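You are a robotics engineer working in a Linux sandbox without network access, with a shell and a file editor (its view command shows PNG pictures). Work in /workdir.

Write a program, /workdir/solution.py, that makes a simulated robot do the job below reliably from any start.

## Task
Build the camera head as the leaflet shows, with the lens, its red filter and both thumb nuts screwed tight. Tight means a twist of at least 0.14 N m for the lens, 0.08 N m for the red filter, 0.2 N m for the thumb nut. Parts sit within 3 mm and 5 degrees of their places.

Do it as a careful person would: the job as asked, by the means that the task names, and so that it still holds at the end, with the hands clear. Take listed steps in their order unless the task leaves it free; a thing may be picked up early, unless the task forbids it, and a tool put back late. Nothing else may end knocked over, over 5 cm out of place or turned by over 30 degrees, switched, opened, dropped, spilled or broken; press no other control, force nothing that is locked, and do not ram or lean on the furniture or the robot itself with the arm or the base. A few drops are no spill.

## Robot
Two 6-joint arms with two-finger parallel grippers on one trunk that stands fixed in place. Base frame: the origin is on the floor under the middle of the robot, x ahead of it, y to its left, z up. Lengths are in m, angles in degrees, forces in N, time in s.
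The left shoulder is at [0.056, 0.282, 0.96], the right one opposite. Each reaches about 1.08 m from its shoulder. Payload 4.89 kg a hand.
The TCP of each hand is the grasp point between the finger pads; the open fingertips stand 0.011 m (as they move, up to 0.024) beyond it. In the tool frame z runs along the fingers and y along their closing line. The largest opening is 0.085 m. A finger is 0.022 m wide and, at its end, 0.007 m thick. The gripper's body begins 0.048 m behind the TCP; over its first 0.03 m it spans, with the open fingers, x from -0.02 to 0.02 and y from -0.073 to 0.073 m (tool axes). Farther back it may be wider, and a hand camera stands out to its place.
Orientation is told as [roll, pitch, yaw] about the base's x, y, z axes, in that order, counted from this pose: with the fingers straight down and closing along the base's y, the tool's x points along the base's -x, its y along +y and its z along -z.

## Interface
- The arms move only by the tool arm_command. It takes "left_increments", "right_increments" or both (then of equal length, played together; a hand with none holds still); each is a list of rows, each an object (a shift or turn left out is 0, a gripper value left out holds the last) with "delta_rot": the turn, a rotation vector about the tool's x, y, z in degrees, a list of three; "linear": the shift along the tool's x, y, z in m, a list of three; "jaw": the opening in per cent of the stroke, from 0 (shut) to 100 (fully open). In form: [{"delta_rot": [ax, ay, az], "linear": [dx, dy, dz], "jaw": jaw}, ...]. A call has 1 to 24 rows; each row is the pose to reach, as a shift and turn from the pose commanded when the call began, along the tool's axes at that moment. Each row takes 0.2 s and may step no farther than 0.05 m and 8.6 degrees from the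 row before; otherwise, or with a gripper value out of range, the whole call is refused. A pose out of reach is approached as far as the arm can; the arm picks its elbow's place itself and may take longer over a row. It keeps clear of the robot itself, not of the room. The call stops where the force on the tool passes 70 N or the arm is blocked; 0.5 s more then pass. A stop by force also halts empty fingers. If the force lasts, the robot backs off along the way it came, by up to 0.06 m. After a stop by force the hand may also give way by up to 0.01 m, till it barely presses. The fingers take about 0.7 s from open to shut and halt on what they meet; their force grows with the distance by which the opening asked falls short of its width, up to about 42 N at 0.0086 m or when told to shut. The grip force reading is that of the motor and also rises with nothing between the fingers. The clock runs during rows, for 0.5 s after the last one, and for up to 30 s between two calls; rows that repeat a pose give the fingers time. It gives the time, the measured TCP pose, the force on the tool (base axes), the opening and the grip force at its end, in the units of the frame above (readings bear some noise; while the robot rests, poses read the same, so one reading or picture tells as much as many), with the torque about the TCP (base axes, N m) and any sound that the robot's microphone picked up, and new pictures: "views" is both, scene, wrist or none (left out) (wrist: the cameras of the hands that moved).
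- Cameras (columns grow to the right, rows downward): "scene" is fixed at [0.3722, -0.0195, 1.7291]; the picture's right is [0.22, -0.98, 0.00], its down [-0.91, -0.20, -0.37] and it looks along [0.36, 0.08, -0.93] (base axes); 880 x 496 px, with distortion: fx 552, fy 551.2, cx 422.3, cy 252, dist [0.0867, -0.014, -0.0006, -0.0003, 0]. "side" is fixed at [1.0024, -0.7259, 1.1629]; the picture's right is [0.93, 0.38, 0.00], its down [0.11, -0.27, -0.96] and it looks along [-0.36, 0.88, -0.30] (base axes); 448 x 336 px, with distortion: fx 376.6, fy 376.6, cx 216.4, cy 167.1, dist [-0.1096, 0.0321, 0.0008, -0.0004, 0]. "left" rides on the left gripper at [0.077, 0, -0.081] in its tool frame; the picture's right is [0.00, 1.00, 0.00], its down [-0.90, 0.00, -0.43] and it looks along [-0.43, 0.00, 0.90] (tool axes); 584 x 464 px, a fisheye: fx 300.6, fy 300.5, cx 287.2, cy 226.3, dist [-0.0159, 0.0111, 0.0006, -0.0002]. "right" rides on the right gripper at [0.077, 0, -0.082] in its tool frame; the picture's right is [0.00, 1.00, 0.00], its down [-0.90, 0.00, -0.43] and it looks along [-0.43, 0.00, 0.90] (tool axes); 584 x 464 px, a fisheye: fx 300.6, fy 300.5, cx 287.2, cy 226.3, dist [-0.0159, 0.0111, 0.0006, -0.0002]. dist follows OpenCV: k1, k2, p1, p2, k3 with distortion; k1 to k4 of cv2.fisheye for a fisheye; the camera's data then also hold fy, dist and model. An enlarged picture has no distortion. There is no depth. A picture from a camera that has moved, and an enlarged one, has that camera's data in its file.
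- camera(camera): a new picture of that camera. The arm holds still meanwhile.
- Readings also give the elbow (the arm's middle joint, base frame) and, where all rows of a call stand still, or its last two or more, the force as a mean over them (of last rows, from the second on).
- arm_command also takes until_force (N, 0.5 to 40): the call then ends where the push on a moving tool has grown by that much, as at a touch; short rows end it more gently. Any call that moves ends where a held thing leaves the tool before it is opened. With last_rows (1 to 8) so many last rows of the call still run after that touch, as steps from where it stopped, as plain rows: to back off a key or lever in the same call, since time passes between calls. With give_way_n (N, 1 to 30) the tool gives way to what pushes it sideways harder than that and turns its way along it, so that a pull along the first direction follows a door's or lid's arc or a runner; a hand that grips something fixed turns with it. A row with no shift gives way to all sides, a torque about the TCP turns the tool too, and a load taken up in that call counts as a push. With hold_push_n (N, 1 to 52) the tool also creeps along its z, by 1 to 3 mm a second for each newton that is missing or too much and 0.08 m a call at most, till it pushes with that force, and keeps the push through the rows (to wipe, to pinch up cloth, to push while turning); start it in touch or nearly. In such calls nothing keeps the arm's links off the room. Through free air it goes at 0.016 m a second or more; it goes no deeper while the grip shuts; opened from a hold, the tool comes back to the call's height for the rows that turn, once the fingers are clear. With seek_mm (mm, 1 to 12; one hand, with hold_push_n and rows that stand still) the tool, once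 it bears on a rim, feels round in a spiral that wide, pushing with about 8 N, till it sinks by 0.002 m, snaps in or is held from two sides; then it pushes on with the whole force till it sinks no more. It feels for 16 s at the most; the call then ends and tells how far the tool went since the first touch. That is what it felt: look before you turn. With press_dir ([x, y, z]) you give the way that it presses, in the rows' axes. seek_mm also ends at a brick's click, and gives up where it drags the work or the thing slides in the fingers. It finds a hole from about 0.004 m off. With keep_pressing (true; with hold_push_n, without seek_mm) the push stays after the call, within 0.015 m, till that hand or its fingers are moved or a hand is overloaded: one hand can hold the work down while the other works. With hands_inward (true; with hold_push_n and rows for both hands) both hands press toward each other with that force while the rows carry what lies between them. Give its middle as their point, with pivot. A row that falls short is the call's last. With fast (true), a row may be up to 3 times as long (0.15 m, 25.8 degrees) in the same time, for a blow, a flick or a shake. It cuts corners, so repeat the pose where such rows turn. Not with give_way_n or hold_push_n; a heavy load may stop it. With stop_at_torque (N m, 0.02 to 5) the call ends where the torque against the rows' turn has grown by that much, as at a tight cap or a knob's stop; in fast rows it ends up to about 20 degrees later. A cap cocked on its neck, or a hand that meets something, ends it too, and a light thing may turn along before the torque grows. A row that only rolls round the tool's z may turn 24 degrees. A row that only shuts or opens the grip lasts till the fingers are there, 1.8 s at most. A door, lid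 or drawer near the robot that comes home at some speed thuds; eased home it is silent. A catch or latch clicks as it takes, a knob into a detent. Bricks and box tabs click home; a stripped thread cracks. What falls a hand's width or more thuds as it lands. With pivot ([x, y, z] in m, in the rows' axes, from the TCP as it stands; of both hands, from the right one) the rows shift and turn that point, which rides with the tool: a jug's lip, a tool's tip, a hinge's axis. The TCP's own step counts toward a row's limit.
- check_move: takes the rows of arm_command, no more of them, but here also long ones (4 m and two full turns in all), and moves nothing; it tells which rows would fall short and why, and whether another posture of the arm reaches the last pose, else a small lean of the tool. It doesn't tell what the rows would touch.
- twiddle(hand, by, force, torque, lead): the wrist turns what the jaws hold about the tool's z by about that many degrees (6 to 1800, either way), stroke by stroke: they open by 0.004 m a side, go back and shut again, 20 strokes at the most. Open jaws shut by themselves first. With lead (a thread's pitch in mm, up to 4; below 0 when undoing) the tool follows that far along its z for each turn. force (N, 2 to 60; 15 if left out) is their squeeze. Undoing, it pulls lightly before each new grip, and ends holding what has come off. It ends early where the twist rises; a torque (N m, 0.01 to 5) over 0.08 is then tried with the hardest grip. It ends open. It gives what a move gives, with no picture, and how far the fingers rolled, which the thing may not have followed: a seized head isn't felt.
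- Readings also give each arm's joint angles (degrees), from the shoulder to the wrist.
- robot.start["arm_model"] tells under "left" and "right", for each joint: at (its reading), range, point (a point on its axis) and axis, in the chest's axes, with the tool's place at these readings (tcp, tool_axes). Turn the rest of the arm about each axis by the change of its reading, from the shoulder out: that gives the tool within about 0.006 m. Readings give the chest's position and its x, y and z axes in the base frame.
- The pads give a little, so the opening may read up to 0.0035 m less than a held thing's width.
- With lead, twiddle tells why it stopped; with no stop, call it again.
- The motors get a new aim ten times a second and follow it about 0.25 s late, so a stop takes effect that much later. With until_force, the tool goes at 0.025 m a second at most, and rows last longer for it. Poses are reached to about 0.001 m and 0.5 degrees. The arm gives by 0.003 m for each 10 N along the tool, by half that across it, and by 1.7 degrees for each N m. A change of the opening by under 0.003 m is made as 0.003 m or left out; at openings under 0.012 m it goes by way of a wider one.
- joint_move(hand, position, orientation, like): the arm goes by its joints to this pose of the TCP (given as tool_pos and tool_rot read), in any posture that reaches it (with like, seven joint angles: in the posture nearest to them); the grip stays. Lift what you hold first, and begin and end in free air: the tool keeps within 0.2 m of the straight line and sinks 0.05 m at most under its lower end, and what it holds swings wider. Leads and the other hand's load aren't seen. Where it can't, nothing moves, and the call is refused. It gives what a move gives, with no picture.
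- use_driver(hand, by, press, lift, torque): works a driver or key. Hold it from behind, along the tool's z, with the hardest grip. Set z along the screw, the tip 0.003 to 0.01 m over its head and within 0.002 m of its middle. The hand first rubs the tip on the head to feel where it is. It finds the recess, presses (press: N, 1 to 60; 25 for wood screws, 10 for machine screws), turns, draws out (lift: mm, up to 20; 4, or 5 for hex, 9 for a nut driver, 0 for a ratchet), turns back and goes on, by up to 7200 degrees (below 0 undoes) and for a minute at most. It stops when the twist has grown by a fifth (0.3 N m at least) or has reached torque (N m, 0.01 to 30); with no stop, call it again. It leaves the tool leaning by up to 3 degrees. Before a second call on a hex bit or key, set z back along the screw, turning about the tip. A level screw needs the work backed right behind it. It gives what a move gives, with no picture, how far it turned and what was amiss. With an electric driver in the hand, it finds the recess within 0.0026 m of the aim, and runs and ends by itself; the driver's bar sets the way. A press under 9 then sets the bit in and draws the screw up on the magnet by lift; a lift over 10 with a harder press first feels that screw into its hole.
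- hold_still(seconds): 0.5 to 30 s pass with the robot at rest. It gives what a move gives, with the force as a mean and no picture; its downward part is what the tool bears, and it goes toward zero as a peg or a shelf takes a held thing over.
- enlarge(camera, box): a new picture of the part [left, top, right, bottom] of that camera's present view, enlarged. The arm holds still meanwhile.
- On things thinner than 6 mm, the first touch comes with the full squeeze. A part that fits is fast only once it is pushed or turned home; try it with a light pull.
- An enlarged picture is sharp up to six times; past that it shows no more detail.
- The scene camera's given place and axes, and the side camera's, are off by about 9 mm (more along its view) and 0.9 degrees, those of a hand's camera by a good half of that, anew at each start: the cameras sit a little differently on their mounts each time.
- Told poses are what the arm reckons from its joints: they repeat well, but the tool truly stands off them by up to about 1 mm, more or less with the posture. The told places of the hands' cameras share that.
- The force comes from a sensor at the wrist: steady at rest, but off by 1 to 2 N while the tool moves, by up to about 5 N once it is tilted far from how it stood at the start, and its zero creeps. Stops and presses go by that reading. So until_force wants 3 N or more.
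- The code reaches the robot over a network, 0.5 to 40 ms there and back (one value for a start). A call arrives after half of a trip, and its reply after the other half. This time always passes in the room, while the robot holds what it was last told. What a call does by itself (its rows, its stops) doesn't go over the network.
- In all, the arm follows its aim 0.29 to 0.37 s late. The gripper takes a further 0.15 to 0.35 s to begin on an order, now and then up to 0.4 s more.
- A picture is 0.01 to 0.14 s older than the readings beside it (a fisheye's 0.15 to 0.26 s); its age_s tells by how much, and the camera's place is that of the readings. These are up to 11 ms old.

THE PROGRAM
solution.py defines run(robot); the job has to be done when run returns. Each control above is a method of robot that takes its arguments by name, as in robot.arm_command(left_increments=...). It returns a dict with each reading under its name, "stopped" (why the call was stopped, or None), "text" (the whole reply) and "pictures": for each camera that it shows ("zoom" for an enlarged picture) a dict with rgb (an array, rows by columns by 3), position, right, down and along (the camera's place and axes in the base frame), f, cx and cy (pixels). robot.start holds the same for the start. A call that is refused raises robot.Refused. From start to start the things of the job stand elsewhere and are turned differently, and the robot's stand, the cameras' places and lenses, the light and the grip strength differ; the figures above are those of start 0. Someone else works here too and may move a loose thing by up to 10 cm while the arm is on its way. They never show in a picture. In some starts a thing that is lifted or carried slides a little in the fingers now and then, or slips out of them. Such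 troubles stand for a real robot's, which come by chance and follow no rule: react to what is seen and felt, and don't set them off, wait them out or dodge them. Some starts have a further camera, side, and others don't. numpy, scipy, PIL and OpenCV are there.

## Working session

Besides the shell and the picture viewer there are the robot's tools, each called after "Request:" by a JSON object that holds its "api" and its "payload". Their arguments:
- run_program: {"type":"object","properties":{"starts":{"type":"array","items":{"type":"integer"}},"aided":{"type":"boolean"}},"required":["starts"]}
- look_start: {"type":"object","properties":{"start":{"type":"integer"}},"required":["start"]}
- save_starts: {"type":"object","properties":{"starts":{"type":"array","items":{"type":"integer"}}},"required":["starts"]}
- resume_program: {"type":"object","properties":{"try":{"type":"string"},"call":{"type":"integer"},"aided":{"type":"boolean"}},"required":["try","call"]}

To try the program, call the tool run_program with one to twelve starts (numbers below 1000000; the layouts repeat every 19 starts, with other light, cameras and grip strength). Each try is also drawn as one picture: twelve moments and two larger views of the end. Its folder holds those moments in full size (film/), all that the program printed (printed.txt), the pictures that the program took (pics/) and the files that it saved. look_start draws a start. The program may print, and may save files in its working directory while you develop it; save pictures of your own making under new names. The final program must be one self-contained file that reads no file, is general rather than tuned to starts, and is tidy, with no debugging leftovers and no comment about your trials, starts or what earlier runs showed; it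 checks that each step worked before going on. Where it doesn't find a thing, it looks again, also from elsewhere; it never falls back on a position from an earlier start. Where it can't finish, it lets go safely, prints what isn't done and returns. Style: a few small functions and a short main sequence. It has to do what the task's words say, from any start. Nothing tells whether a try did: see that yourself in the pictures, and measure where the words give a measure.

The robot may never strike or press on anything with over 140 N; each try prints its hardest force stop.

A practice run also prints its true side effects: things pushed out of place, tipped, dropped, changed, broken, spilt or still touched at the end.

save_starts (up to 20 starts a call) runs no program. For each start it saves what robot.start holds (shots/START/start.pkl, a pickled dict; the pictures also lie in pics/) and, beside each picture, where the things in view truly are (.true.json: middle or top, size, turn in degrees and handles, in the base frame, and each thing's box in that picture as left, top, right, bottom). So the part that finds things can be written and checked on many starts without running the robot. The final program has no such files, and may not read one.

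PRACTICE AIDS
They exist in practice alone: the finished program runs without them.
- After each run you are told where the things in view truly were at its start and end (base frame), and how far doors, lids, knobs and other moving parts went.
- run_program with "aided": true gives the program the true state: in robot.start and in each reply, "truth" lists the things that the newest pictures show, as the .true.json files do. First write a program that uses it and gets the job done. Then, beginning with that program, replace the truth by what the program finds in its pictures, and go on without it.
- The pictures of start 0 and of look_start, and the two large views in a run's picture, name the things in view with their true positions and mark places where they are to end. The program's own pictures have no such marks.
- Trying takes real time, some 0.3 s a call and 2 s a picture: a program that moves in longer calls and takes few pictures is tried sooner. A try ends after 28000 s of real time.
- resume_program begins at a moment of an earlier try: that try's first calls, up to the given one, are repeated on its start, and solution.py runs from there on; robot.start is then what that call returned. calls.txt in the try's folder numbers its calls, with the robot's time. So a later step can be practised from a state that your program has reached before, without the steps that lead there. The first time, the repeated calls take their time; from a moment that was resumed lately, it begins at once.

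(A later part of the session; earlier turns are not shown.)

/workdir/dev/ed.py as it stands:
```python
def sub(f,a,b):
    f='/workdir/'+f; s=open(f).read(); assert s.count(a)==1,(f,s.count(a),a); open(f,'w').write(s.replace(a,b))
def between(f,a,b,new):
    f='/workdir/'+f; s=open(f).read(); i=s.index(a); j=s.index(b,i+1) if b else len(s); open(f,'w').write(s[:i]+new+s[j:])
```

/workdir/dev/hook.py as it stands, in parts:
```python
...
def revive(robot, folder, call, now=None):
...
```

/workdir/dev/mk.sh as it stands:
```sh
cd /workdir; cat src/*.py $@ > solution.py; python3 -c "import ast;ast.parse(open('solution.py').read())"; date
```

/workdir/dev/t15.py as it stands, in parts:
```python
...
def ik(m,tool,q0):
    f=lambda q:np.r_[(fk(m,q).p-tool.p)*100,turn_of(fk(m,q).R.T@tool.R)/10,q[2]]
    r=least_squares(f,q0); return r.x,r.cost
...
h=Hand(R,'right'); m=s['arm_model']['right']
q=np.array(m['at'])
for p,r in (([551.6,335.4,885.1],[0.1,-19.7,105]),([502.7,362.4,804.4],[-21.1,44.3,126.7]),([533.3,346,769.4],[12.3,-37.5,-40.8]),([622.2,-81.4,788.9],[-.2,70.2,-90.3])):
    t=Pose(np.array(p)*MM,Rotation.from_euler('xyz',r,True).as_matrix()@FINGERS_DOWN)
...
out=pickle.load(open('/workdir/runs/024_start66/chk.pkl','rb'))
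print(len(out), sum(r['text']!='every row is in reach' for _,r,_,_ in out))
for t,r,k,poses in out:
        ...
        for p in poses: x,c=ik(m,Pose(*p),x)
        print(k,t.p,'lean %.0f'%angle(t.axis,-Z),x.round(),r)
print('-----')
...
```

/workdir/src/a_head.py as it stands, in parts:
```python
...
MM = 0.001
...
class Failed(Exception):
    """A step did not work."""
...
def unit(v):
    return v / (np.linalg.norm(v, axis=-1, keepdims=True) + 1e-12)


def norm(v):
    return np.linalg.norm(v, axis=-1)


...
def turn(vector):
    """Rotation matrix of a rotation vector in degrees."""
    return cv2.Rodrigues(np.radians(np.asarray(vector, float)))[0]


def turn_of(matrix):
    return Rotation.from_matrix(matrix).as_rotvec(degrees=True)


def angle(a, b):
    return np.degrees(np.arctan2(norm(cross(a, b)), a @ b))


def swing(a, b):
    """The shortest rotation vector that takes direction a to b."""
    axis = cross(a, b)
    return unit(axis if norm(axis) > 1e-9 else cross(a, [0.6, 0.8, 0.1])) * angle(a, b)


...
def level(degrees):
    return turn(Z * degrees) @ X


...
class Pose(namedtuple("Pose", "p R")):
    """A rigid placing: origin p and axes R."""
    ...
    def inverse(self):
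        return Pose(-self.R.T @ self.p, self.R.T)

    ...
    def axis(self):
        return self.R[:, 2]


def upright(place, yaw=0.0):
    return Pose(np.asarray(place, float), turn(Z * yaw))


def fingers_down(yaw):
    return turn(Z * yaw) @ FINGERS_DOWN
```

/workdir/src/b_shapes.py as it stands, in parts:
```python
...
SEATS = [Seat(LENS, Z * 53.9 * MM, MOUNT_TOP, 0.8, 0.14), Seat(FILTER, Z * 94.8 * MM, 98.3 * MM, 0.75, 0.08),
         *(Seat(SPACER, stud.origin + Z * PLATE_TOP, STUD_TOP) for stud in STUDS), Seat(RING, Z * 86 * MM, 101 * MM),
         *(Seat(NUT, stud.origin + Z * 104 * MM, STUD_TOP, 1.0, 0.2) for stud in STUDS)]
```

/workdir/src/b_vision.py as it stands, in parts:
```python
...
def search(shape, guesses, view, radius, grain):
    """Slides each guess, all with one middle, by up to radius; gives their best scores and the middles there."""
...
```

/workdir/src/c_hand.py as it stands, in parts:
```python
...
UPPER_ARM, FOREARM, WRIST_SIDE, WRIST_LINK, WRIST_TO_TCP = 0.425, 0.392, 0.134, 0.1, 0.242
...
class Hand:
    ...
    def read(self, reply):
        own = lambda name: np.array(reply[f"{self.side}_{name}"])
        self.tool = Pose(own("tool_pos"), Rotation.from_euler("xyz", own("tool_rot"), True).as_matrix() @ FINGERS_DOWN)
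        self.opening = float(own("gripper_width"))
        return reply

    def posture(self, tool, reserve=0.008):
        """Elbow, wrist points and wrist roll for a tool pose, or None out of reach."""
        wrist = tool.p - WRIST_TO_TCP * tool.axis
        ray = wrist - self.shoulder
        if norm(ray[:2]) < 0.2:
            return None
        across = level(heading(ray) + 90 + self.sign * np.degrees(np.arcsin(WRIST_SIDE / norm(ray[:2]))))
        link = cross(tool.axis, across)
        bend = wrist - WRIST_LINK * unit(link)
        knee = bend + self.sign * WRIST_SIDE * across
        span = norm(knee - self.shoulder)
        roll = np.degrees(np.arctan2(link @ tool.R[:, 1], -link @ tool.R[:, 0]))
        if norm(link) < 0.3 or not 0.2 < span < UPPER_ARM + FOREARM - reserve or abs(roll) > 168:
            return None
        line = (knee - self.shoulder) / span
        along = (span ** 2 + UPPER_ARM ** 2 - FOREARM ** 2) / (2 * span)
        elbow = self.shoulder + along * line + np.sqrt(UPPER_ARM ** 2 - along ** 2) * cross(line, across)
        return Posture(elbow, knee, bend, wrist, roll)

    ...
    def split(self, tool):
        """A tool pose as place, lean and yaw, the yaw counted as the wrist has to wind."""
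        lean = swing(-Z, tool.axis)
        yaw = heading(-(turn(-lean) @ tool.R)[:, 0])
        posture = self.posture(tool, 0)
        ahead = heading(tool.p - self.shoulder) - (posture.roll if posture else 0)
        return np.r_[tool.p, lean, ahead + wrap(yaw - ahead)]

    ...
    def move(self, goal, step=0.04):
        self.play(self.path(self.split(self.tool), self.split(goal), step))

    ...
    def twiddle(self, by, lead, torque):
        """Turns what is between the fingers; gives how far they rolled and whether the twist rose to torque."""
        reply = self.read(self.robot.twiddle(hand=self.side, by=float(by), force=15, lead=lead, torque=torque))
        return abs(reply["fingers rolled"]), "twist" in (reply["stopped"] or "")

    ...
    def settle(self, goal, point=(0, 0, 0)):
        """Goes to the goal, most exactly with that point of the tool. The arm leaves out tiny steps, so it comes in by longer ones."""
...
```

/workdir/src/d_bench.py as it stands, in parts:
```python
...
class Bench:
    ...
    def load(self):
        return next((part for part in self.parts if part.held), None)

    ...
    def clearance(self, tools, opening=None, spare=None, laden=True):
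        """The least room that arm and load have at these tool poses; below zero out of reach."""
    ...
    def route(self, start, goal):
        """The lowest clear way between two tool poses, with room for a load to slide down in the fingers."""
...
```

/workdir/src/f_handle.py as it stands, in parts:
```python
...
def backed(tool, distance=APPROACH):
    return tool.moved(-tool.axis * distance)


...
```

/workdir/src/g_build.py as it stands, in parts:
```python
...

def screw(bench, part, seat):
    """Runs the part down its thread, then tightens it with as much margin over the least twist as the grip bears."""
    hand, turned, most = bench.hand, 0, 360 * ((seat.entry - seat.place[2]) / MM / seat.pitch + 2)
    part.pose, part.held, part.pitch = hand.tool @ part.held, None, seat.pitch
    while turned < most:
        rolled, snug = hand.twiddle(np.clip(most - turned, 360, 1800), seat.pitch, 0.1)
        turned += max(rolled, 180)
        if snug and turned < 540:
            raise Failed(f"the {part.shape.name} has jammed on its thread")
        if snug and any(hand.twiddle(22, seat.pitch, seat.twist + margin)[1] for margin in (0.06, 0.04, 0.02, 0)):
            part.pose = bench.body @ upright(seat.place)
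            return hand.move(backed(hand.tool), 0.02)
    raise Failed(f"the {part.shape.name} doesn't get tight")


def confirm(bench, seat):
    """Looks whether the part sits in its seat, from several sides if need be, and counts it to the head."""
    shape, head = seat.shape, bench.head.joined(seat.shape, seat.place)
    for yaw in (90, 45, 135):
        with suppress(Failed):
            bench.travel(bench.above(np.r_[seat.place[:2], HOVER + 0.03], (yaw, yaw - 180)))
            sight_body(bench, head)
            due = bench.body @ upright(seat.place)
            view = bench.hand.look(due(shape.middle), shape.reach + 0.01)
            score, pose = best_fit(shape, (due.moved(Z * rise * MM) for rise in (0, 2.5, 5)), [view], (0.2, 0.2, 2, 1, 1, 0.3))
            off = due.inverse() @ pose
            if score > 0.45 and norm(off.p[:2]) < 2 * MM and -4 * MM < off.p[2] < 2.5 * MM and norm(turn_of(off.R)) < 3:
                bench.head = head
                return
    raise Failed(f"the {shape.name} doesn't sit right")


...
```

```bash
cd /workdir && for d in runs/02[0-3]_*; do echo "== $d"; grep -E "twiddle|resect [0-9] |== installed|resect 1[0-9]" $d/log.txt | python3 -c "
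import sys,re
o=''
for l in sys.stdin:
    if 'resect' in l:
        m=re.search(r'\] \[ *([-\d.]+) +([-\d.]+) +([-\d.]+) *\] axis.*yaw ([-\d.]+)',l)
        if not m: continue
        v=[float(x) for x in m.groups()]
        if 'resect 1' in l and len(l.split()[1])==2 or l.split()[1]=='9': v0=v; continue
        o+=' (%.1f %.1f %.1f)'%(v[0]-v0[0],v[1]-v0[1],v[3]-v0[3])
    elif 'installed' in l: o+=' '+l.split()[2]+' |'
    else: o+=' T'
print(o)"; done; grep -E "twiddle|feel<insert" runs/023_start63/log.txt | cut -c1-330
```

```text
== runs/020_start0
 (0.2 0.0 0.0) T T T (0.3 0.1 -0.6) lens | (0.2 0.4 -0.7) T T (0.0 -0.1 -1.2) red | (-0.1 -0.2 -1.2) (0.2 -0.4 -1.3) spacer | (0.2 -0.3 -1.2) (-0.0 -0.3 -1.2) spacer | (-0.0 -0.3 -1.2) (-0.1 -0.1 -1.2) ring | (0.0 -0.2 -1.2) T T T T (0.2 -1.3 -1.9) thumb | (0.1 -1.2 -1.9) T T T T (-0.3 0.1 -1.0) thumb |
== runs/020_start12
 (0.4 0.3 -0.0) T T T (0.3 1.1 -1.3) lens | (0.4 1.2 -1.3) T T (-0.4 0.8 -1.2) red | (-0.3 0.6 -1.2) (-0.5 0.8 -1.2) spacer | (-0.3 0.7 -1.3) (0.0 0.8 -1.4) spacer | (0.0 1.1 -1.4) (-0.2 0.9 -1.4) ring | (-0.1 1.0 -1.3) T T T T T (0.1 0.6 -1.7) thumb | (-0.2 0.4 -1.7) T T T T (-0.7 0.5 -1.4) thumb |
== runs/021_start58
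 (-0.2 -0.2 -0.1) T T T (-0.6 -0.0 0.4) lens | (-0.6 -0.3 0.4) T T T (1.5 1.2 2.3) red | (1.4 1.2 2.3) (1.6 1.2 2.3) spacer | (1.5 1.1 2.3) (1.6 1.0 2.3) spacer | (1.6 0.8 2.3) (1.4 1.2 2.3) ring | (1.4 1.2 2.3) T T T T (1.1 0.6 1.7) thumb | (1.0 0.5 1.8) T T T T (0.6 0.8 2.1) thumb |
== runs/021_start60

== runs/022_start61
 (-0.0 -0.1 -0.0) T T T (-0.2 -0.5 -0.6) lens | (-0.3 -0.6 -0.6) T T (-2.6 -1.2 -2.7) red | (-2.7 -1.2 -2.7) (-2.8 -1.5 -2.8) spacer | (-2.8 -1.4 -2.7) (-2.6 -1.4 -2.7) spacer | (-2.4 -1.6 -2.8) (-2.7 -1.3 -2.8) ring | (-2.7 -1.1 -2.8) T T T T (-2.3 -2.1 -3.3) thumb | (-2.4 -2.2 -3.3) T T T T (-3.1 -0.7 -2.6) thumb |
== runs/022_start79
 (0.0 -0.2 -0.0) T T T (0.8 0.1 -0.8) lens | (0.9 0.1 -0.8) T T (1.0 -1.0 -0.8) red | (0.6 -0.9 -0.8) (0.9 -0.9 -0.9) spacer | (1.0 -1.0 -0.9) (0.5 -0.9 -0.8) spacer | (0.5 -1.0 -0.8) (0.6 -0.9 -0.8) ring | (0.9 -1.0 -0.8) T T T T (0.4 -1.7 -1.2) thumb | (0.4 -1.8 -1.1) T T T T (-0.0 -1.2 -0.9) thumb |
== runs/023_start63
 (-0.3 0.1 -0.0) T T T (-0.4 -0.4 -0.1) lens | (-0.1 -0.4 -0.1) T T (4.8 2.1 -6.1) red | (4.9 1.7 -6.0) (4.9 1.9 -6.1) spacer | (4.7 1.9 -6.1) (5.0 2.0 -6.0) spacer | (5.0 1.9 -6.1) (4.9 1.9 -6.0) ring | (4.9 2.1 -6.0) T T T T (4.5 1.6 -6.8) thumb | (4.5 1.5 -6.8) T T T T (4.7 1.6 -6.7) thumb |
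== runs/023_start65
 (0.0 0.1 0.1) T T T (-3.1 -2.1 -1.6) lens | (-2.9 -2.5 -1.6) T T (-2.9 -2.6 -1.7) red | (-2.9 -2.5 -1.7) (-2.9 -2.8 -1.8) spacer | (-2.7 -2.4 -1.8) (-3.0 -2.4 -1.8) spacer | (-2.8 -2.5 -1.8) (-3.0 -2.7 -1.8) ring | (-3.1 -2.7 -1.8) T T T T (-2.9 -3.4 -2.1) thumb | (-2.9 -2.9 -2.1) T T T T (-3.3 -2.6 -1.9) thumb |
== runs/023_start66
 (0.2 0.1 -0.0) T T T (-1.1 -0.3 -0.4) lens | (-1.0 -0.6 -0.5) T T T (-2.5 -1.7 -1.0) red | (-2.7 -1.6 -1.0) (-2.7 -1.6 -1.0) spacer | (-2.5 -1.6 -1.0) (-2.4 -1.7 -1.0) spacer | (-2.5 -1.6 -1.0) (-2.6 -1.4 -1.0) ring | (-2.6 -1.7 -1.0) T T T T (-2.2 -2.5 -1.3) thumb | (-2.0 -2.7 -1.2) T T T T (-2.0 -1.6 -0.9) thumb |
== runs/023_start71
 (0.1 -0.1 0.0) T T T (-0.0 -1.1 1.2) lens | (0.0 -0.9 1.2) T T (-2.8 -4.4 -2.6) red | (-2.5 -4.4 -2.6) (-2.9 -4.5 -2.6) spacer | (-2.7 -4.2 -2.5) (-2.9 -4.4 -2.6) spacer | (-2.8 -4.6 -2.6) (-2.8 -4.3 -2.5) ring | (-2.7 -4.5 -2.6) T T T T (-3.0 -6.1 -2.8) thumb | (-3.5 -6.2 -2.9) T T T T (-3.4 -5.7 -2.6) thumb |
#127 t250.9 feel<insert<install {'until_force': 4} p[ 493.9 -381.3  856. ] r[-0.1, 0.0, 0.6] F[0.4, 0.9, 1.1] M[-0.08, 0.03, 0.02] w34.8 g29 row 3: TOUCH; cp now lies on the row's line, as far along as t 
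#128 t320.1 twiddle<screw<install {'by': 1800.0, 'force': 15, 'lead': 0.8, 'torque': 0.1} p[ 494.1 -381.1  854.8] r[0.2, -0.4, -159.2] F[0.1, -0.1, 0.4] M[0.03, 0.01, 0.0] w52.5 g0  {'fingers rolled': 1060.0, 'strokes': 7}
#129 t358.6 twiddle<screw<install {'by': 1370.0000000000018, 'force': 15, 'lead': 0.8, 'torque': 0.1} p[ 494.4 -380.6  854.6] r[-0.4, -0.3, -100.3] F[0.2, 0.2, 0.3] M[-0.02, 0.02, 0.01] w52.5 g0 the twist at the wrist rose to the torque asked for {'fingers rolled': 306.0, 'strokes': 4}
#130 t371.7 twiddle<screw<install {'by': 22.0, 'force': 15, 'lead': 0.8, 'torque': 0.2} p[ 494.6 -380.7  854.8] r[-0.4, -0.3, -111.0] F[0.4, 0.3, 0.2] M[-0.03, 0.04, 0.0] w53.6 g0 the twist at the wrist rose to the torque asked for {'fingers rolled': 6.0, 'strokes': 2}
#164 t426.8 feel<insert<install {'until_force': 4} p[ 494.4 -382.2  874.6] r[1.5, 0.8, 0.7] F[0.6, 0.1, 1.0] M[0.11, 0.0, 0.03] w35.7 g29 row 3: TOUCH; cp now lies on the row's line, as far along as t 
#165 t507.1 twiddle<screw<install {'by': 1800.0, 'force': 15, 'lead': 0.75, 'torque': 0.1} p[ 499.1 -380.8  876.2] r[-1.2, 0.9, -111.4] F[-0.2, 0.4, 0.5] M[-0.07, -0.04, 0.0] w51.9 g0 the twist at the wrist rose to the torque asked for {'fingers rolled': 1016.0, 'strokes': 8}
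#166 t520.6 twiddle<screw<install {'by': 22.0, 'force': 15, 'lead': 0.75, 'torque': 0.14} p[ 498.8 -380.8  876.5] r[-1.1, 0.9, -116.9] F[0.3, 0.1, 0.3] M[-0.03, 0.04, 0.02] w51.9 g0 the twist at the wrist rose to the torque asked for {'fingers rolled': 1.0, 'strokes': 2}
#203 t582.5 feel<insert<install {'until_force': 4} p[ 494.2 -439.3  844.6] r[0.3, 0.3, -5.4] F[0.0, 0.6, 1.0] M[-0.07, -0.06, 0.02] w13.6 g29 row 22: TOUCH; cp now lies on the row's line, as far along as  
#236 t630.8 feel<insert<install {'until_force': 4} p[ 503.4 -319.3  940.6] r[0.0, -0.4, -5.2] F[0.1, 0.1, -0.1] M[-0.03, -0.01, 0.0] w13.6 g28 row 5: TOUCH; cp now lies on the row's line, as far along as t 
#237 t635.4 feel<insert<install {'until_force': 4} p[ 504.2 -319.4  849. ] r[0.0, -0.5, -5.2] F[0.1, 0.1, 0.9] M[-0.02, -0.05, 0.02] w13.6 g29 row 19: TOUCH; cp now lies on the row's line, as far along as  
#297 t737.1 feel<insert<install {'until_force': 4} p[ 499.7 -379.4  854.4] r[0.3, 0.2, -99.3] F[-0.8, 0.0, 1.9] M[0.04, 0.0, -0.01] w77.7 g28 row 5: TOUCH; cp now lies on the row's line, as far along as t 
#361 t839.5 feel<insert<install {'until_force': 4} p[ 493.6 -438.9  886.5] r[-0.3, 0.8, -5.2] F[0.1, 0.2, 1.2] M[-0.03, -0.04, 0.03] w24.9 g28 row 4: TOUCH; cp now lies on the row's line, as far along as t 
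#362 t905.8 twiddle<screw<install {'by': 1800.0, 'force': 15, 'lead': 1.0, 'torque': 0.1} p[ 493.1 -439.4  885.3] r[0.1, -1.2, -175.5] F[-0.1, -0.1, 0.7] M[0.01, -0.02, 0.01] w37.1 g0  {'fingers rolled': 1070.0, 'strokes': 7}
#363 t968.7 twiddle<screw<install {'by': 1800.0, 'force': 15, 'lead': 1.0, 'torque': 0.1} p[ 493.1 -439.6  884.2] r[-0.7, -0.8, -175.9] F[0.7, 0.1, 0.2] M[-0.01, 0.11, 0.02] w37.7 g0  {'fingers rolled': 900.0, 'strokes': 6}
#364 t1002.5 twiddle<screw<install {'by': 1800.0, 'force': 15, 'lead': 1.0, 'torque': 0.1} p[ 492.9 -439.6  884.4] r[0.3, 0.8, -1.8] F[0.6, 0.1, 0.6] M[-0.01, 0.08, 0.02] w37.7 g0 the twist at the wrist rose to the torque asked for {'fingers rolled': 182.0, 'strokes': 4}
#365 t1016.0 twiddle<screw<install {'by': 22.0, 'force': 15, 'lead': 1.0, 'torque': 0.26} p[ 493.1 -439.7  884.5] r[0.1, 0.8, -22.3] F[0.0, -0.2, 0.3] M[0.05, 0.0, 0.01] w36.5 g0 the twist at the wrist rose to the torque asked for {'fingers rolled': 10.0, 'strokes': 2}
#395 t1066.3 feel<insert<install {'until_force': 4} p[ 505.4 -320.1  887.2] r[-0.2, 0.8, -5.8] F[0.2, -0.2, 0.9] M[0.08, -0.05, 0.01] w24.1 g29 row 4: TOUCH; cp now lies on the row's line, as far along as t 
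#396 t1131.5 twiddle<screw<install {'by': 1800.0, 'force': 15, 'lead': 1.0, 'torque': 0.1} p[ 505.6 -320.2  884.9] r[-0.9, -1.0, -156.4] F[0.0, 0.2, 0.7] M[-0.03, 0.0, 0.02] w37.7 g0  {'fingers rolled': 1050.0, 'strokes': 7}
#397 t1194.4 twiddle<screw<install {'by': 1800.0, 'force': 15, 'lead': 1.0, 'torque': 0.1} p[ 505.6 -319.8  883.9] r[-1.2, -0.9, -156.5] F[0.3, 0.1, 0.8] M[-0.01, 0.05, 0.02] w37.7 g0  {'fingers rolled': 900.0, 'strokes': 6}
#398 t1228.6 twiddle<screw<install {'by': 1800.0, 'force': 15, 'lead': 1.0, 'torque': 0.1} p[ 505.6 -319.7  883.9] r[0.4, 1.3, -10.5] F[0.2, 0.1, 1.0] M[0.0, 0.04, 0.02] w37.7 g0 the twist at the wrist rose to the torque asked for {'fingers rolled': 203.0, 'strokes': 4}
#399 t1241.8 twiddle<screw<install {'by': 22.0, 'force': 15, 'lead': 1.0, 'torque': 0.26} p[ 505.6 -319.8  883.9] r[0.0, 1.3, -27.9] F[-0.1, -0.7, 0.9] M[0.1, -0.01, 0.01] w37.7 g0 the twist at the wrist rose to the torque asked for {'fingers rolled': 6.0, 'strokes': 2}
```

```bash
cd /workdir && for d in runs/020_* runs/021_start58 runs/02[23]_*; do echo "== $d"; awk '/== installed red/{exit} /feel<insert|twiddle|   held/{print}' $d/log.txt | tail -n 10 | sed -e "s/<screw<install//; s/<insert<install//; s/'force': 15, //; s/'lead.*torque'//; s/F\[.*M\[[^]]*\]//; s/the twist at the wrist rose to the torque asked for/TW/; s/row.*//" | cut -c1-170; done
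```

```text
== runs/020_start0
   held [-26.84   0.19  38.73] axis [ 42.8   -0.35 -38.09] yaw 179.98
   held [ 0.29  0.04 49.88] axis [ -0.32  -0.06 -57.29] yaw -180.00
#154 t291.1 feel {'until_force': 4} p[742.7  94.9 856.5] r[-0.2, -0.4, 47.3]  w35.3 g42 
#155 t359.6 twiddle {'by': 1800.0, : 0.1} p[742.3  93.8 854.9] r[0.2, 0.1, -122.6]  w52.2 g0  {'fingers rolled': 1070.0, 'strokes': 7}
#156 t397.9 twiddle {'by': 1360.0000000000018, : 0.1} p[742.1  95.4 854.5] r[0.5, -0.2, -58.6]  w52.5 g0 TW {'fingers rolled': 307.0, 'strokes': 4}
#157 t410.9 twiddle {'by': 22.0, : 0.2} p[742.1  95.2 854.8] r[0.4, -0.2, -64.2]  w53.2 g0 TW {'fingers rolled': 0.0, 'strokes': 2}
   held [-1.   -0.02 28.72] axis [ -0.6   -0.   -57.29] yaw -180.00
#188 t456.5 feel {'until_force': 4} p[741.9  94.6 875.1] r[-0.1, -0.5, 46.7]  w35.7 g41 
#189 t532.7 twiddle {'by': 1800.0, : 0.1} p[742.2  94.1 874.8] r[1.0, 0.5, -64.4]  w52.2 g0 TW {'fingers rolled': 1018.0, 'strokes': 8}
#190 t546.0 twiddle {'by': 22.0, : 0.14} p[742.2  94.1 875. ] r[1.0, 0.5, -69.2]  w52.2 g0 TW {'fingers rolled': 1.0, 'strokes': 2}
== runs/020_start12
   held [-27.62  -0.05  36.96] axis [ 43.54  -0.13 -37.24] yaw 180.00
   held [-0.02 -0.04 49.56] axis [ -0.37  -0.05 -57.29] yaw -180.00
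#99 t173.8 feel {'until_force': 4} p[709.8 -20.  856.4] r[0.1, -0.6, 45.5]  w35.2 g23 
#100 t243.0 twiddle {'by': 1800.0, : 0.1} p[709.9 -18.6 854.9] r[0.5, -0.6, -134.4]  w53.6 g0  {'fingers rolled': 1080.0, 'strokes': 7}
#101 t281.4 twiddle {'by': 1350.0000000000018, : 0.1} p[710.1 -18.5 854.4] r[-0.7, -0.9, -59.0]  w52.4 g0 TW {'fingers rolled': 293.0, 'strokes': 4}
#102 t295.6 twiddle {'by': 22.0, : 0.2} p[710.1 -18.6 854.5] r[-0.6, -0.9, -63.9]  w53.6 g0 TW {'fingers rolled': 0.0, 'strokes': 2}
   held [-0.25 -0.08 27.91] axis [  0.16  -0.35 -57.29] yaw -180.00
#136 t348.0 feel {'until_force': 4} p[709.7 -18.4 874.5] r[-0.6, 0.1, 44.4]  w35.2 g23 
#137 t428.3 twiddle {'by': 1800.0, : 0.1} p[709.5 -19.  872.4] r[-0.7, -0.7, -65.9]  w52.4 g0 TW {'fingers rolled': 1013.0, 'strokes': 8}
#138 t441.6 twiddle {'by': 22.0, : 0.14} p[709.5 -19.  872.7] r[-0.7, -0.8, -71.7]  w53.1 g0 TW {'fingers rolled': 0.0, 'strokes': 2}
== runs/021_start58
   held [-0.06 -0.17 49.85] axis [  0.02  -0.04 -57.3 ] yaw -180.00
#105 t182.5 feel {'until_force': 4} p[480.4 -34.2 856.2] r[0.0, 0.0, -1.1]  w35.3 g33 
#106 t248.9 twiddle {'by': 1800.0, : 0.1} p[480.2 -34.2 853.4] r[0.5, -0.5, -121.4]  w53.3 g0  {'fingers rolled': 1020.0, 'strokes': 7}
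#107 t297.4 twiddle {'by': 1410.0000000000018, : 0.1} p[481.4 -33.4 853.3] r[-0.3, 0.3, 15.9]  w53.3 g0 TW {'fingers rolled': 384.0, 'strokes': 5}
#108 t310.1 twiddle {'by': 22.0, : 0.2} p[481.4 -33.5 853.5] r[-0.3, 0.3, 11.4]  w53.3 g0 TW {'fingers rolled': 1.0, 'strokes': 2}
   held [ 0.19 -0.07 27.32] axis [ -0.15  -0.82 -57.29] yaw 180.00
#144 t361.3 feel {'until_force': 4} p[480.6 -33.3 873.4] r[-1.2, -0.3, -0.7]  w35.6 g33 
#145 t429.9 twiddle {'by': 1800.0, : 0.1} p[482.5 -32.6 873.3] r[-0.3, -0.8, -120.9]  w51.8 g0  {'fingers rolled': 1020.0, 'strokes': 7}
#146 t453.4 twiddle {'by': 1380.0000000000014, : 0.1} p[482.7 -32.3 874.1] r[0.7, 0.7, 70.9]  w51.8 g0 TW {'fingers rolled': 39.0, 'strokes': 2}
#147 t466.4 twiddle {'by': 22.0, : 0.14} p[482.7 -32.3 874.3] r[0.6, 0.7, 64.8]  w51.8 g0 TW {'fingers rolled': 1.0, 'strokes': 2}
== runs/022_start61
   held [26.94  0.04 36.89] axis [-43.71  -0.21 -37.04] yaw -180.00
   held [-0.45  0.01 49.35] axis [ -0.13  -0.17 -57.3 ] yaw -180.00
#119 t217.5 feel {'until_force': 4} p[722.4  24.2 856.5] r[0.0, -0.2, 44.8]  w35.2 g43 
#120 t285.5 twiddle {'by': 1800.0, : 0.1} p[722.7  23.7 856. ] r[-0.7, -0.4, -125.0]  w52.4 g0  {'fingers rolled': 1070.0, 'strokes': 7}
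#121 t324.7 twiddle {'by': 1360.0000000000018, : 0.1} p[722.9  23.2 855.6] r[-0.4, 0.4, -60.6]  w52.4 g0 TW {'fingers rolled': 307.0, 'strokes': 4}
#122 t337.4 twiddle {'by': 22.0, : 0.2} p[722.9  23.3 855.9] r[-0.4, 0.4, -65.1]  w52.0 g0 TW {'fingers rolled': 0.0, 'strokes': 2}
   held [-0.32 -0.09 27.83] axis [  0.49   0.21 -57.29] yaw -180.00
#156 t389.1 feel {'until_force': 4} p[723.2  24.2 874.7] r[0.3, 0.6, 44.6]  w35.6 g44 
#157 t466.0 twiddle {'by': 1800.0, : 0.1} p[720.3  23.2 873.8] r[-0.4, -0.1, -66.9]  w52.0 g0 TW {'fingers rolled': 1017.0, 'strokes': 8}
#158 t478.8 twiddle {'by': 22.0, : 0.14} p[720.3  23.2 874.1] r[-0.5, -0.1, -72.3]  w52.0 g0 TW {'fingers rolled': 0.0, 'strokes': 2}
== runs/022_start79
   held [ 0.22  0.05 49.73] axis [  0.06  -0.19 -57.3 ] yaw -180.00
#127 t241.8 feel {'until_force': 4} p[ 741.8 -115.5  856.2] r[-0.1, -0.1, 45.4]  w35.3 g42 
#128 t309.7 twiddle {'by': 1800.0, : 0.1} p[ 742.  -115.8  854.5] r[-0.5, -0.3, -134.5]  w52.1 g0  {'fingers rolled': 1080.0, 'strokes': 7}
#129 t348.9 twiddle {'by': 1350.0000000000018, : 0.1} p[ 742.8 -115.7  854.7] r[-0.6, 0.3, -61.3]  w52.1 g0 TW {'fingers rolled': 307.0, 'strokes': 4}
#130 t362.3 twiddle {'by': 22.0, : 0.2} p[ 742.7 -115.7  854.9] r[-0.5, 0.3, -68.1]  w52.1 g0 TW {'fingers rolled': 0.0, 'strokes': 2}
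   held [ 9.72 -0.08 26.03] axis [-29.21   0.56 -49.29] yaw -180.00
   held [-0.27 -0.01 26.86] axis [  0.23  -0.67 -57.29] yaw 180.00
#196 t473.8 feel {'until_force': 4} p[ 742.3 -114.7  873.5] r[-0.9, 0.3, 44.4]  w35.3 g43 
#197 t553.0 twiddle {'by': 1800.0, : 0.1} p[ 742.5 -116.4  874. ] r[-0.1, -0.7, -67.9]  w52.1 g0 TW {'fingers rolled': 1027.0, 'strokes': 8}
#198 t565.8 twiddle {'by': 22.0, : 0.14} p[ 742.5 -116.5  874.3] r[-0.1, -0.7, -72.8]  w52.1 g0 TW {'fingers rolled': 0.0, 'strokes': 2}
== runs/023_start63
   held [22.67 -0.01 41.59] axis [-36.78   0.12 -43.93] yaw -180.00
   held [-0.26  0.18 49.73] axis [  0.04  -0.26 -57.3 ] yaw -180.00
#127 t250.9 feel {'until_force': 4} p[ 493.9 -381.3  856. ] r[-0.1, 0.0, 0.6]  w34.8 g29 
#128 t320.1 twiddle {'by': 1800.0, : 0.1} p[ 494.1 -381.1  854.8] r[0.2, -0.4, -159.2]  w52.5 g0  {'fingers rolled': 1060.0, 'strokes': 7}
#129 t358.6 twiddle {'by': 1370.0000000000018, : 0.1} p[ 494.4 -380.6  854.6] r[-0.4, -0.3, -100.3]  w52.5 g0 TW {'fingers rolled': 306.0, 'strokes': 4}
#130 t371.7 twiddle {'by': 22.0, : 0.2} p[ 494.6 -380.7  854.8] r[-0.4, -0.3, -111.0]  w53.6 g0 TW {'fingers rolled': 6.0, 'strokes': 2}
   held [-0.29 -0.07 28.  ] axis [  0.58   1.18 -57.28] yaw 180.00
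#164 t426.8 feel {'until_force': 4} p[ 494.4 -382.2  874.6] r[1.5, 0.8, 0.7]  w35.7 g29 
#165 t507.1 twiddle {'by': 1800.0, : 0.1} p[ 499.1 -380.8  876.2] r[-1.2, 0.9, -111.4]  w51.9 g0 TW {'fingers rolled': 1016.0, 'strokes': 8}
#166 t520.6 twiddle {'by': 22.0, : 0.14} p[ 498.8 -380.8  876.5] r[-1.1, 0.9, -116.9]  w51.9 g0 TW {'fingers rolled': 1.0, 'strokes': 2}
== runs/023_start65
   held [23.3  -0.01 42.95] axis [-34.63   0.07 -45.65] yaw 180.00
   held [-0.16  0.15 49.84] axis [  0.27  -0.17 -57.29] yaw -180.00
#149 t295.9 feel {'until_force': 4} p[659.2 -23.9 857.4] r[-0.2, 0.3, 47.8]  w35.3 g38 
#150 t365.2 twiddle {'by': 1800.0, : 0.1} p[656.7 -26.5 856.1] r[-0.1, -0.5, -131.9]  w52.4 g0  {'fingers rolled': 1080.0, 'strokes': 7}
#151 t403.0 twiddle {'by': 1350.0000000000018, : 0.1} p[657.1 -26.2 856. ] r[-0.2, 0.0, -60.2]  w53.2 g0 TW {'fingers rolled': 305.0, 'strokes': 4}
#152 t416.1 twiddle {'by': 22.0, : 0.2} p[656.8 -26.4 856.1] r[-0.2, 0.0, -63.6]  w52.4 g0 TW {'fingers rolled': 0.0, 'strokes': 2}
   held [-0.31 -0.02 28.14] axis [ -0.16   0.1  -57.3 ] yaw 180.00
#188 t470.2 feel {'until_force': 4} p[656.8 -26.4 875.7] r[0.1, -0.5, 46.5]  w35.7 g39 
#189 t548.4 twiddle {'by': 1800.0, : 0.1} p[657.  -26.7 876.1] r[-0.1, 0.1, -67.8]  w52.1 g0 TW {'fingers rolled': 1025.0, 'strokes': 8}
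#190 t562.0 twiddle {'by': 22.0, : 0.14} p[657.  -26.7 876.3] r[-0.1, 0.2, -74.7]  w52.1 g0 TW {'fingers rolled': 0.0, 'strokes': 2}
== runs/023_start66
   held [-0.14 -0.01 50.01] axis [ -0.27   0.01 -57.3 ] yaw -180.00
#151 t308.0 feel {'until_force': 4} p[724.2  51.3 855.7] r[-0.1, -0.2, 42.8]  w34.8 g40 
#152 t378.4 twiddle {'by': 1800.0, : 0.1} p[723.3  51.  856. ] r[0.3, -0.2, -126.3]  w52.0 g0  {'fingers rolled': 1070.0, 'strokes': 7}
#153 t417.6 twiddle {'by': 1360.0000000000018, : 0.1} p[723.2  50.9 855.8] r[-0.1, -0.6, -62.8]  w52.4 g0 TW {'fingers rolled': 303.0, 'strokes': 4}
#154 t431.8 twiddle {'by': 22.0, : 0.2} p[723.2  50.8 856. ] r[-0.1, -0.6, -68.4]  w52.4 g0 TW {'fingers rolled': 0.0, 'strokes': 2}
   held [-0.57  0.12 27.27] axis [  0.39  -0.81 -57.29] yaw 180.00
#186 t481.1 feel {'until_force': 4} p[722.4  51.4 872.8] r[-1.3, 0.2, 42.6]  w35.6 g41 
#187 t540.7 twiddle {'by': 1800.0, : 0.1} p[721.9  49.4 873.4] r[0.0, -1.0, -126.7]  w52.0 g0  {'fingers rolled': 890.0, 'strokes': 6}
#188 t568.4 twiddle {'by': 1510.0000000000014, : 0.1} p[722.2  49.9 873.3] r[-1.1, -0.5, -67.4]  w52.0 g0 TW {'fingers rolled': 127.0, 'strokes': 3}
#189 t582.0 twiddle {'by': 22.0, : 0.14} p[722.1  49.7 873.6] r[-1.3, -0.7, -76.4]  w52.0 g0 TW {'fingers rolled': 0.0, 'strokes': 2}
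== runs/023_start71
   held [-31.07  -0.03  32.27] axis [ 49.44  -0.03 -28.95] yaw 180.00
   held [ 0.6   0.12 49.77] axis [ -0.09  -0.14 -57.3 ] yaw 180.00
#129 t255.0 feel {'until_force': 4} p[773.   61.8 857. ] r[-0.1, 0.1, 41.2]  w35.2 g33 
#130 t322.8 twiddle {'by': 1800.0, : 0.1} p[772.5  61.2 854.1] r[0.7, -0.5, -128.8]  w53.2 g0  {'fingers rolled': 1070.0, 'strokes': 7}
#131 t362.0 twiddle {'by': 1360.0000000000018, : 0.1} p[772.   60.5 853.7] r[-0.2, -0.7, -64.6]  w52.4 g0 TW {'fingers rolled': 306.0, 'strokes': 4}
#132 t375.3 twiddle {'by': 22.0, : 0.2} p[772.2  60.6 853.8] r[-0.1, -0.7, -68.0]  w53.6 g0 TW {'fingers rolled': 0.0, 'strokes': 2}
   held [-0.55  0.06 27.34] axis [  1.36  -0.43 -57.28] yaw 180.00
#168 t427.3 feel {'until_force': 4} p[772.7  61.1 874.6] r[-1.0, 1.4, 42.4]  w35.2 g32 
#169 t505.7 twiddle {'by': 1800.0, : 0.1} p[769.6  57.8 874.2] r[-1.1, -1.1, -70.1]  w52.0 g0 TW {'fingers rolled': 1016.0, 'strokes': 8}
#170 t518.5 twiddle {'by': 22.0, : 0.14} p[769.6  57.8 874.5] r[-1.1, -1.1, -74.9]  w52.0 g0 TW {'fingers rolled': 1.0, 'strokes': 2}
```

```bash
cd /workdir && cat > dev/exp12.py <<'EOF'

def run(robot):
    b, done = revive(robot, '023_start66', 64, 69)
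    hand = b.hand
    def chk(poses):
        poses = poses[::-1][::(len(poses) - 1) // 24 + 1][::-1]
        back = hand.tool.inverse(); steps = [back @ p for p in poses]
        rows = []; last = np.zeros(3)
        for s in steps:
            v = turn_of(s.R); v = min((v, v - 360 * unit(v)), key=lambda w: norm(w - last)); last = v
            rows.append({"linear": s.p.tolist(), "delta_rot": v.tolist()})
        t = time.time(); r = robot.check_move(right_increments=rows)
        return r, time.time() - t, len(rows)
    rng = np.random.default_rng(1); out = []
    n = 0
    while n < 500:
        p = b.board([rng.uniform(-.4, .4), rng.uniform(-.22, .22), rng.uniform(.02, .2)])
        lean = 75 * rng.uniform(0, 1) ** .5; t = Pose(p, turn(level(rng.uniform(0, 360)) * lean) @ fingers_down(rng.uniform(0, 360)))
        if b.clearance([t]) < .002: continue
        try: poses = b.route(hand.tool, t)
        except Failed: continue
        n += 1
        try: r, dt, k = chk(poses)
        except robot.Refused as e: print('refused', e); continue
        out.append((tuple(t), r, k, [tuple(p) for p in poses]))
    pickle.dump(out, open('chk.pkl', 'wb'))
EOF
bash dev/mk.sh dev/hook.py dev/exp12.py
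```

```text
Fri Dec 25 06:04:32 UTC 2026
```

Request:
{"api": "resume_program", "payload": {"try": "023_start66", "call": 69}}

```text
start 66: the program ran to its end; ended at 171 s after 501 calls; force stops 0; side effects: none; picture: runs/025_start66/film.png
truly, at the start (base frame, m): camera body middle [0.724, 0.052, 0.806], turned -47.0 degrees; ring light middle [0.913, -0.091, 0.759], turned 5.0 degrees; spacer middle [0.641, 0.207, 0.793], turned -47.0 degrees; spacer middle [0.594, 0.258, 0.793], turned -47.0 degrees; lens middle [0.552, 0.335, 0.764], turned 140.0 degrees; red filter middle [0.567, 0.084, 0.756], turned -47.0 degrees; thumb nut middle [0.515, -0.021, 0.757], turned 107.0 degrees; thumb nut middle [0.822, -0.279, 0.757], turned 36.0 degrees; leaflet middle [0.835, 0.29, 0.873], turned -45.0 degrees; camera kit board middle [0.691, 0.021, 0.754], turned -47.0 degrees
truly, at the end (base frame, m): camera body middle [0.724, 0.052, 0.806], turned -47.0 degrees; ring light middle [0.913, -0.091, 0.759], turned 5.0 degrees; spacer middle [0.641, 0.207, 0.793], turned -47.0 degrees; spacer middle [0.594, 0.258, 0.793], turned -47.0 degrees; lens middle [0.552, 0.335, 0.764], turned 140.0 degrees; red filter middle [0.567, 0.084, 0.756], turned -47.0 degrees; thumb nut middle [0.515, -0.021, 0.757], turned 107.0 degrees; thumb nut middle [0.822, -0.279, 0.757], turned 36.0 degrees; leaflet middle [0.835, 0.29, 0.873], turned -45.0 degrees; camera kit board middle [0.691, 0.021, 0.754], turned -47.0 degrees
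```

```bash
cd /workdir && python3 - <<'EOF'
src=open('dev/t15.py').read()
exec(src[:src.index('for p,r in')])
out=pickle.load(open(sorted(glob.glob('/workdir/runs/*/chk.pkl'))[-1],'rb'))
print(len(out), sum(r['text']!='every row is in reach' for _,r,_,_ in out))
for t,r,k,poses in out:
    if r['text']!='every row is in reach':
        t=Pose(*t); x=q+[30,30,0,0,0,0,0]
        for p in poses: x,c=ik(m,Pose(*p),x)
        print(k,t.p,'lean %.0f'%angle(t.axis,-Z),x.round(),r['text'][28:170])
EOF
```

```text
500 6
15 [ 0.57 -0.1   0.88] lean 66 [ 40.  38.  -0. 106. 145. 156.  69.]  row 15 (row 15: the arm would meet the robot's body; short by 0.021 m and 8.0 degrees; no clear posture reaches the last pose from here; it d
14 [ 0.5  -0.01  0.85] lean 75 [  51.   46.   -0.   87.   86.  157. -124.]  row 14 (row 14: the arm would meet the robot's body; short by 0.019 m and 7.0 degrees; no clear posture reaches the last pose from here; it d
21 [0.55 0.03 0.81] lean 74 [  50.   58.    0.   96.  186.  161. -140.]  row 19, 20, 21 (row 19: the arm would meet the robot's body; short by 0.007 m and 2.0 degrees; another posture of the arm reaches the last po
21 [ 0.69 -0.11  0.92] lean 73 [  33.   52.    0.   63.   72.  156. -101.]  row 21 (row 21: the arm would meet the robot's body; short by 0.003 m and 1.0 degrees; no clear posture reaches the last pose from here; it d
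20 [ 0.76 -0.2   0.87] lean 72 [ 25.  55.  -0.  84. 165. 160.  54.]  row 17, 18, 19, 20 (row 17: the arm would meet the robot's body; short by 0.017 m and 5.0 degrees; no clear posture reaches the last pose fro
14 [0.51 0.04 0.82] lean 66 [ 53.  48.  -0.  92. 126. 155.  76.]  row 14 (row 14: the arm would meet the robot's body; short by 0.013 m and 6.0 degrees; no clear posture reaches the last pose from here; it d
```

```bash
cd /workdir && python3 - <<'EOF'
exec(open('dev/ed.py').read())
sub('src/c_hand.py','''        if norm(link) < 0.3 or not 0.2 < span < UPPER_ARM + FOREARM - reserve or abs(roll) > 168:
''','''        fold = self.sign * across @ tool.axis
        if not (-0.95 < fold < 0.8 and 0.2 < span < UPPER_ARM + FOREARM - reserve and abs(roll) < 168):
''')
between('src/g_build.py','def screw(','def confirm(','''def square_up(hand, place):
    """Sets the open hand straight down over the place again; turning off centre would drag the body along."""
    hand.settle(Pose(np.r_[place[:2], hand.tool.p[2]], turn(swing(hand.tool.axis, -Z)) @ hand.tool.R))


def screw(bench, part, seat):
    """Runs the part down its thread, then tightens it with as much margin over the least twist as the grip bears."""
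    hand, turned, due = bench.hand, 0, bench.body @ upright(seat.place)
    part.pose, part.held, part.pitch = hand.tool @ part.held, None, seat.pitch
    while turned < 360 * ((seat.entry - seat.place[2]) / MM / seat.pitch + 2):
        rolled, snug = hand.twiddle(360, seat.pitch, 0.1)
        turned += max(rolled, 180)
        if snug and turned < 540:
            raise Failed(f"the {part.shape.name} has jammed on its thread")
        square_up(hand, due.p)
        if snug and any(hand.twiddle(22, seat.pitch, seat.twist + margin)[1] for margin in (0.06, 0.04, 0.02, 0)):
            part.pose = due
            return hand.move(backed(hand.tool), 0.02)
    raise Failed(f"the {part.shape.name} doesn't get tight")


''')
EOF
python3 - <<'EOF'
src=open('/workdir/dev/t15.py').read()
exec(src[:src.index('for p,r in')])
out=pickle.load(open(sorted(glob.glob('/workdir/runs/*/chk.pkl'))[-1],'rb'))
from collections import Counter
print(Counter((r['text']=='every row is in reach', all(h.posture(Pose(*p)) for p in poses)) for t,r,k,poses in out))
EOF
cat > dev/exp13.py <<'EOF'

def run(robot):
    folder, call = {-381: ('023_start63', 164), 61: ('023_start71', 168)}[min((-381, 61), key=lambda y: abs(y - robot.start['right_tool_pos'][1] * 1000))]
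    b, done = revive(robot, folder, call)
    part, seat = b.load, SEATS[done]
    screw(b, part, seat); confirm(b, seat); b.parts.remove(part)
EOF
bash dev/mk.sh dev/hook.py dev/exp13.py; grep "== inserted" runs/023_start63/log.txt runs/023_start71/log.txt
```

```text
Counter({(True, True): 463, (True, False): 31, (False, False): 6})
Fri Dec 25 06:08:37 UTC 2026
runs/023_start63/log.txt:== inserted at call 127 cpu 55
runs/023_start63/log.txt:== inserted at call 164 cpu 59
runs/023_start63/log.txt:== inserted at call 203 cpu 66
runs/023_start63/log.txt:== inserted at call 237 cpu 72
runs/023_start63/log.txt:== inserted at call 297 cpu 86
runs/023_start63/log.txt:== inserted at call 361 cpu 98
runs/023_start63/log.txt:== inserted at call 395 cpu 106
runs/023_start71/log.txt:== inserted at call 129 cpu 55
runs/023_start71/log.txt:== inserted at call 168 cpu 59
runs/023_start71/log.txt:== inserted at call 205 cpu 66
runs/023_start71/log.txt:== inserted at call 262 cpu 77
runs/023_start71/log.txt:== inserted at call 328 cpu 94
runs/023_start71/log.txt:== inserted at call 368 cpu 102
runs/023_start71/log.txt:== inserted at call 405 cpu 111
```

Request:
{"api": "resume_program", "payload": {"try": "023_start63", "call": 164}}

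```text
start 63: the program ran to its end; ended at 554 s after 15 calls; force stops 0; side effects: none; picture: runs/026_start63/film.png
truly, at the start (base frame, m): camera body middle [0.494, -0.381, 0.806], turned -89.0 degrees; ring light middle [0.55, -0.615, 0.759], turned 69.0 degrees; spacer middle [0.537, -0.21, 0.793], turned -89.0 degrees; spacer middle [0.536, -0.14, 0.793], turned -89.0 degrees; lens middle [0.336, -0.483, 0.768], turned -109.0 degrees; red filter middle [0.504, -0.06, 0.751], turned -39.0 degrees; thumb nut middle [0.333, -0.298, 0.757], turned 74.0 degrees; thumb nut middle [0.323, -0.683, 0.757], turned 126.0 degrees; camera kit board middle [0.449, -0.382, 0.754], turned -89.0 degrees; leaflet middle [0.821, -0.326, 0.873], turned -90.0 degrees
truly, at the end (base frame, m): camera body middle [0.494, -0.381, 0.806], turned -91.0 degrees; ring light middle [0.55, -0.615, 0.759], turned 69.0 degrees; spacer middle [0.537, -0.21, 0.793], turned -89.0 degrees; spacer middle [0.536, -0.14, 0.793], turned -89.0 degrees; lens middle [0.494, -0.381, 0.826], turned 121.0 degrees; red filter middle [0.494, -0.381, 0.851], turned -128.0 degrees; thumb nut middle [0.333, -0.298, 0.757], turned 74.0 degrees; thumb nut middle [0.323, -0.683, 0.757], turned 126.0 degrees; camera kit board middle [0.449, -0.382, 0.754], turned -89.0 degrees; leaflet middle [0.821, -0.326, 0.873], turned -90.0 degrees
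```

```bash
cd /workdir && cut -c1-300 runs/026_start63/log.txt
```

```text
#165 t428.3 rest<revive<run {'seconds': 1} p[ 494.4 -382.   874.4] r[1.4, 0.8, 0.7] F[0.1, -0.1, 0.7] M[0.14, -0.01, 0.03] w35.7 g28  
#166 t460.1 twiddle<screw<run {'by': 360.0, 'force': 15, 'lead': 0.75, 'torque': 0.1} p[ 494.9 -380.9  874.8] r[1.2, 0.5, 0.5] F[0.2, 0.2, 0.3] M[-0.03, 0.02, 0.0] w51.9 g0  {'fingers rolled': 360.0, 'strokes': 4}
#167 t461.7 move<settle<square_up  p[ 494.6 -382.   874.8] r[0.1, 0.4, 0.5] F[0.6, 0.0, 0.5] M[0.01, 0.1, 0.0] w51.9 g0  
#168 t463.4 settle<square_up<screw  p[ 493.9 -381.4  874.9] r[-0.1, 0.0, 0.6] F[0.6, 0.1, 0.6] M[-0.02, 0.09, 0.02] w51.9 g0  
#169 t493.9 twiddle<screw<run {'by': 360.0, 'force': 15, 'lead': 0.75, 'torque': 0.1} p[ 494.5 -380.6  874.4] r[0.1, -0.1, 0.7] F[0.6, 0.2, 0.5] M[-0.03, 0.09, 0.01] w51.9 g0  {'fingers rolled': 360.0, 'strokes': 4}
#170 t495.5 move<settle<square_up  p[ 494.  -381.3  874.3] r[0.0, -0.1, 0.7] F[0.6, 0.5, 0.3] M[-0.07, 0.08, 0.01] w51.9 g0  
#171 t534.0 twiddle<screw<run {'by': 360.0, 'force': 15, 'lead': 0.75, 'torque': 0.1} p[ 494.4 -380.8  874.1] r[0.2, -0.3, 9.8] F[0.4, 0.4, 0.1] M[-0.06, 0.06, 0.02] w51.9 g0 the twist at the wrist rose to the torque asked for {'fingers rolled': 340.0, 'strokes': 5}
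#172 t535.6 move<settle<square_up  p[ 494.1 -381.6  874. ] r[-0.2, 0.0, 9.8] F[0.4, 0.3, 0.1] M[-0.02, 0.06, 0.0] w51.9 g0  
#173 t548.8 twiddle<screw<run {'by': 22.0, 'force': 15, 'lead': 0.75, 'torque': 0.14} p[ 493.9 -380.4  874.3] r[-0.2, 0.1, 5.5] F[0.5, 0.1, 0.2] M[-0.01, 0.07, 0.01] w51.9 g0 the twist at the wrist rose to the torque asked for {'fingers rolled': 1.0, 'strokes': 2}
#174 t550.8 move<screw<run  p[ 494.1 -380.6  919.1] r[-0.2, 0.1, 5.5] F[0.1, 0.1, 0.6] M[-0.02, 0.01, -0.01] w51.9 g0  
#175 t552.5 travel<confirm<run  p[ 493.5 -381.5  920.3] r[-0.2, 0.1, 0.7] F[-0.1, 0.3, -0.1] M[-0.05, 0.01, 0.0] w51.9 g0  
#176 view 0 sight_body<confirm<run
#177 view 1 sight_marks<sight_body<confirm
      agree stud tip 0.78
#178 view 2 sight_marks<sight_body<confirm
      agree stud tip 0.78
      agree camera body 0.68
   resect 2 [0.06 0.01 0.06 0.01] [ 494.43 -380.63  749.66] axis [-0.  -0.  57.3] yaw -91.31 
   body moved 0.92 []
#179 view 3 confirm<run
      best red filter 0.91 [ 494.93 -380.62  844.18] axis [ 0.09  0.03 57.3 ] yaw -91.31
   confirmed [ 494.43 -380.63  844.46] axis [-0.  -0.  57.3] yaw -91.31 []
```

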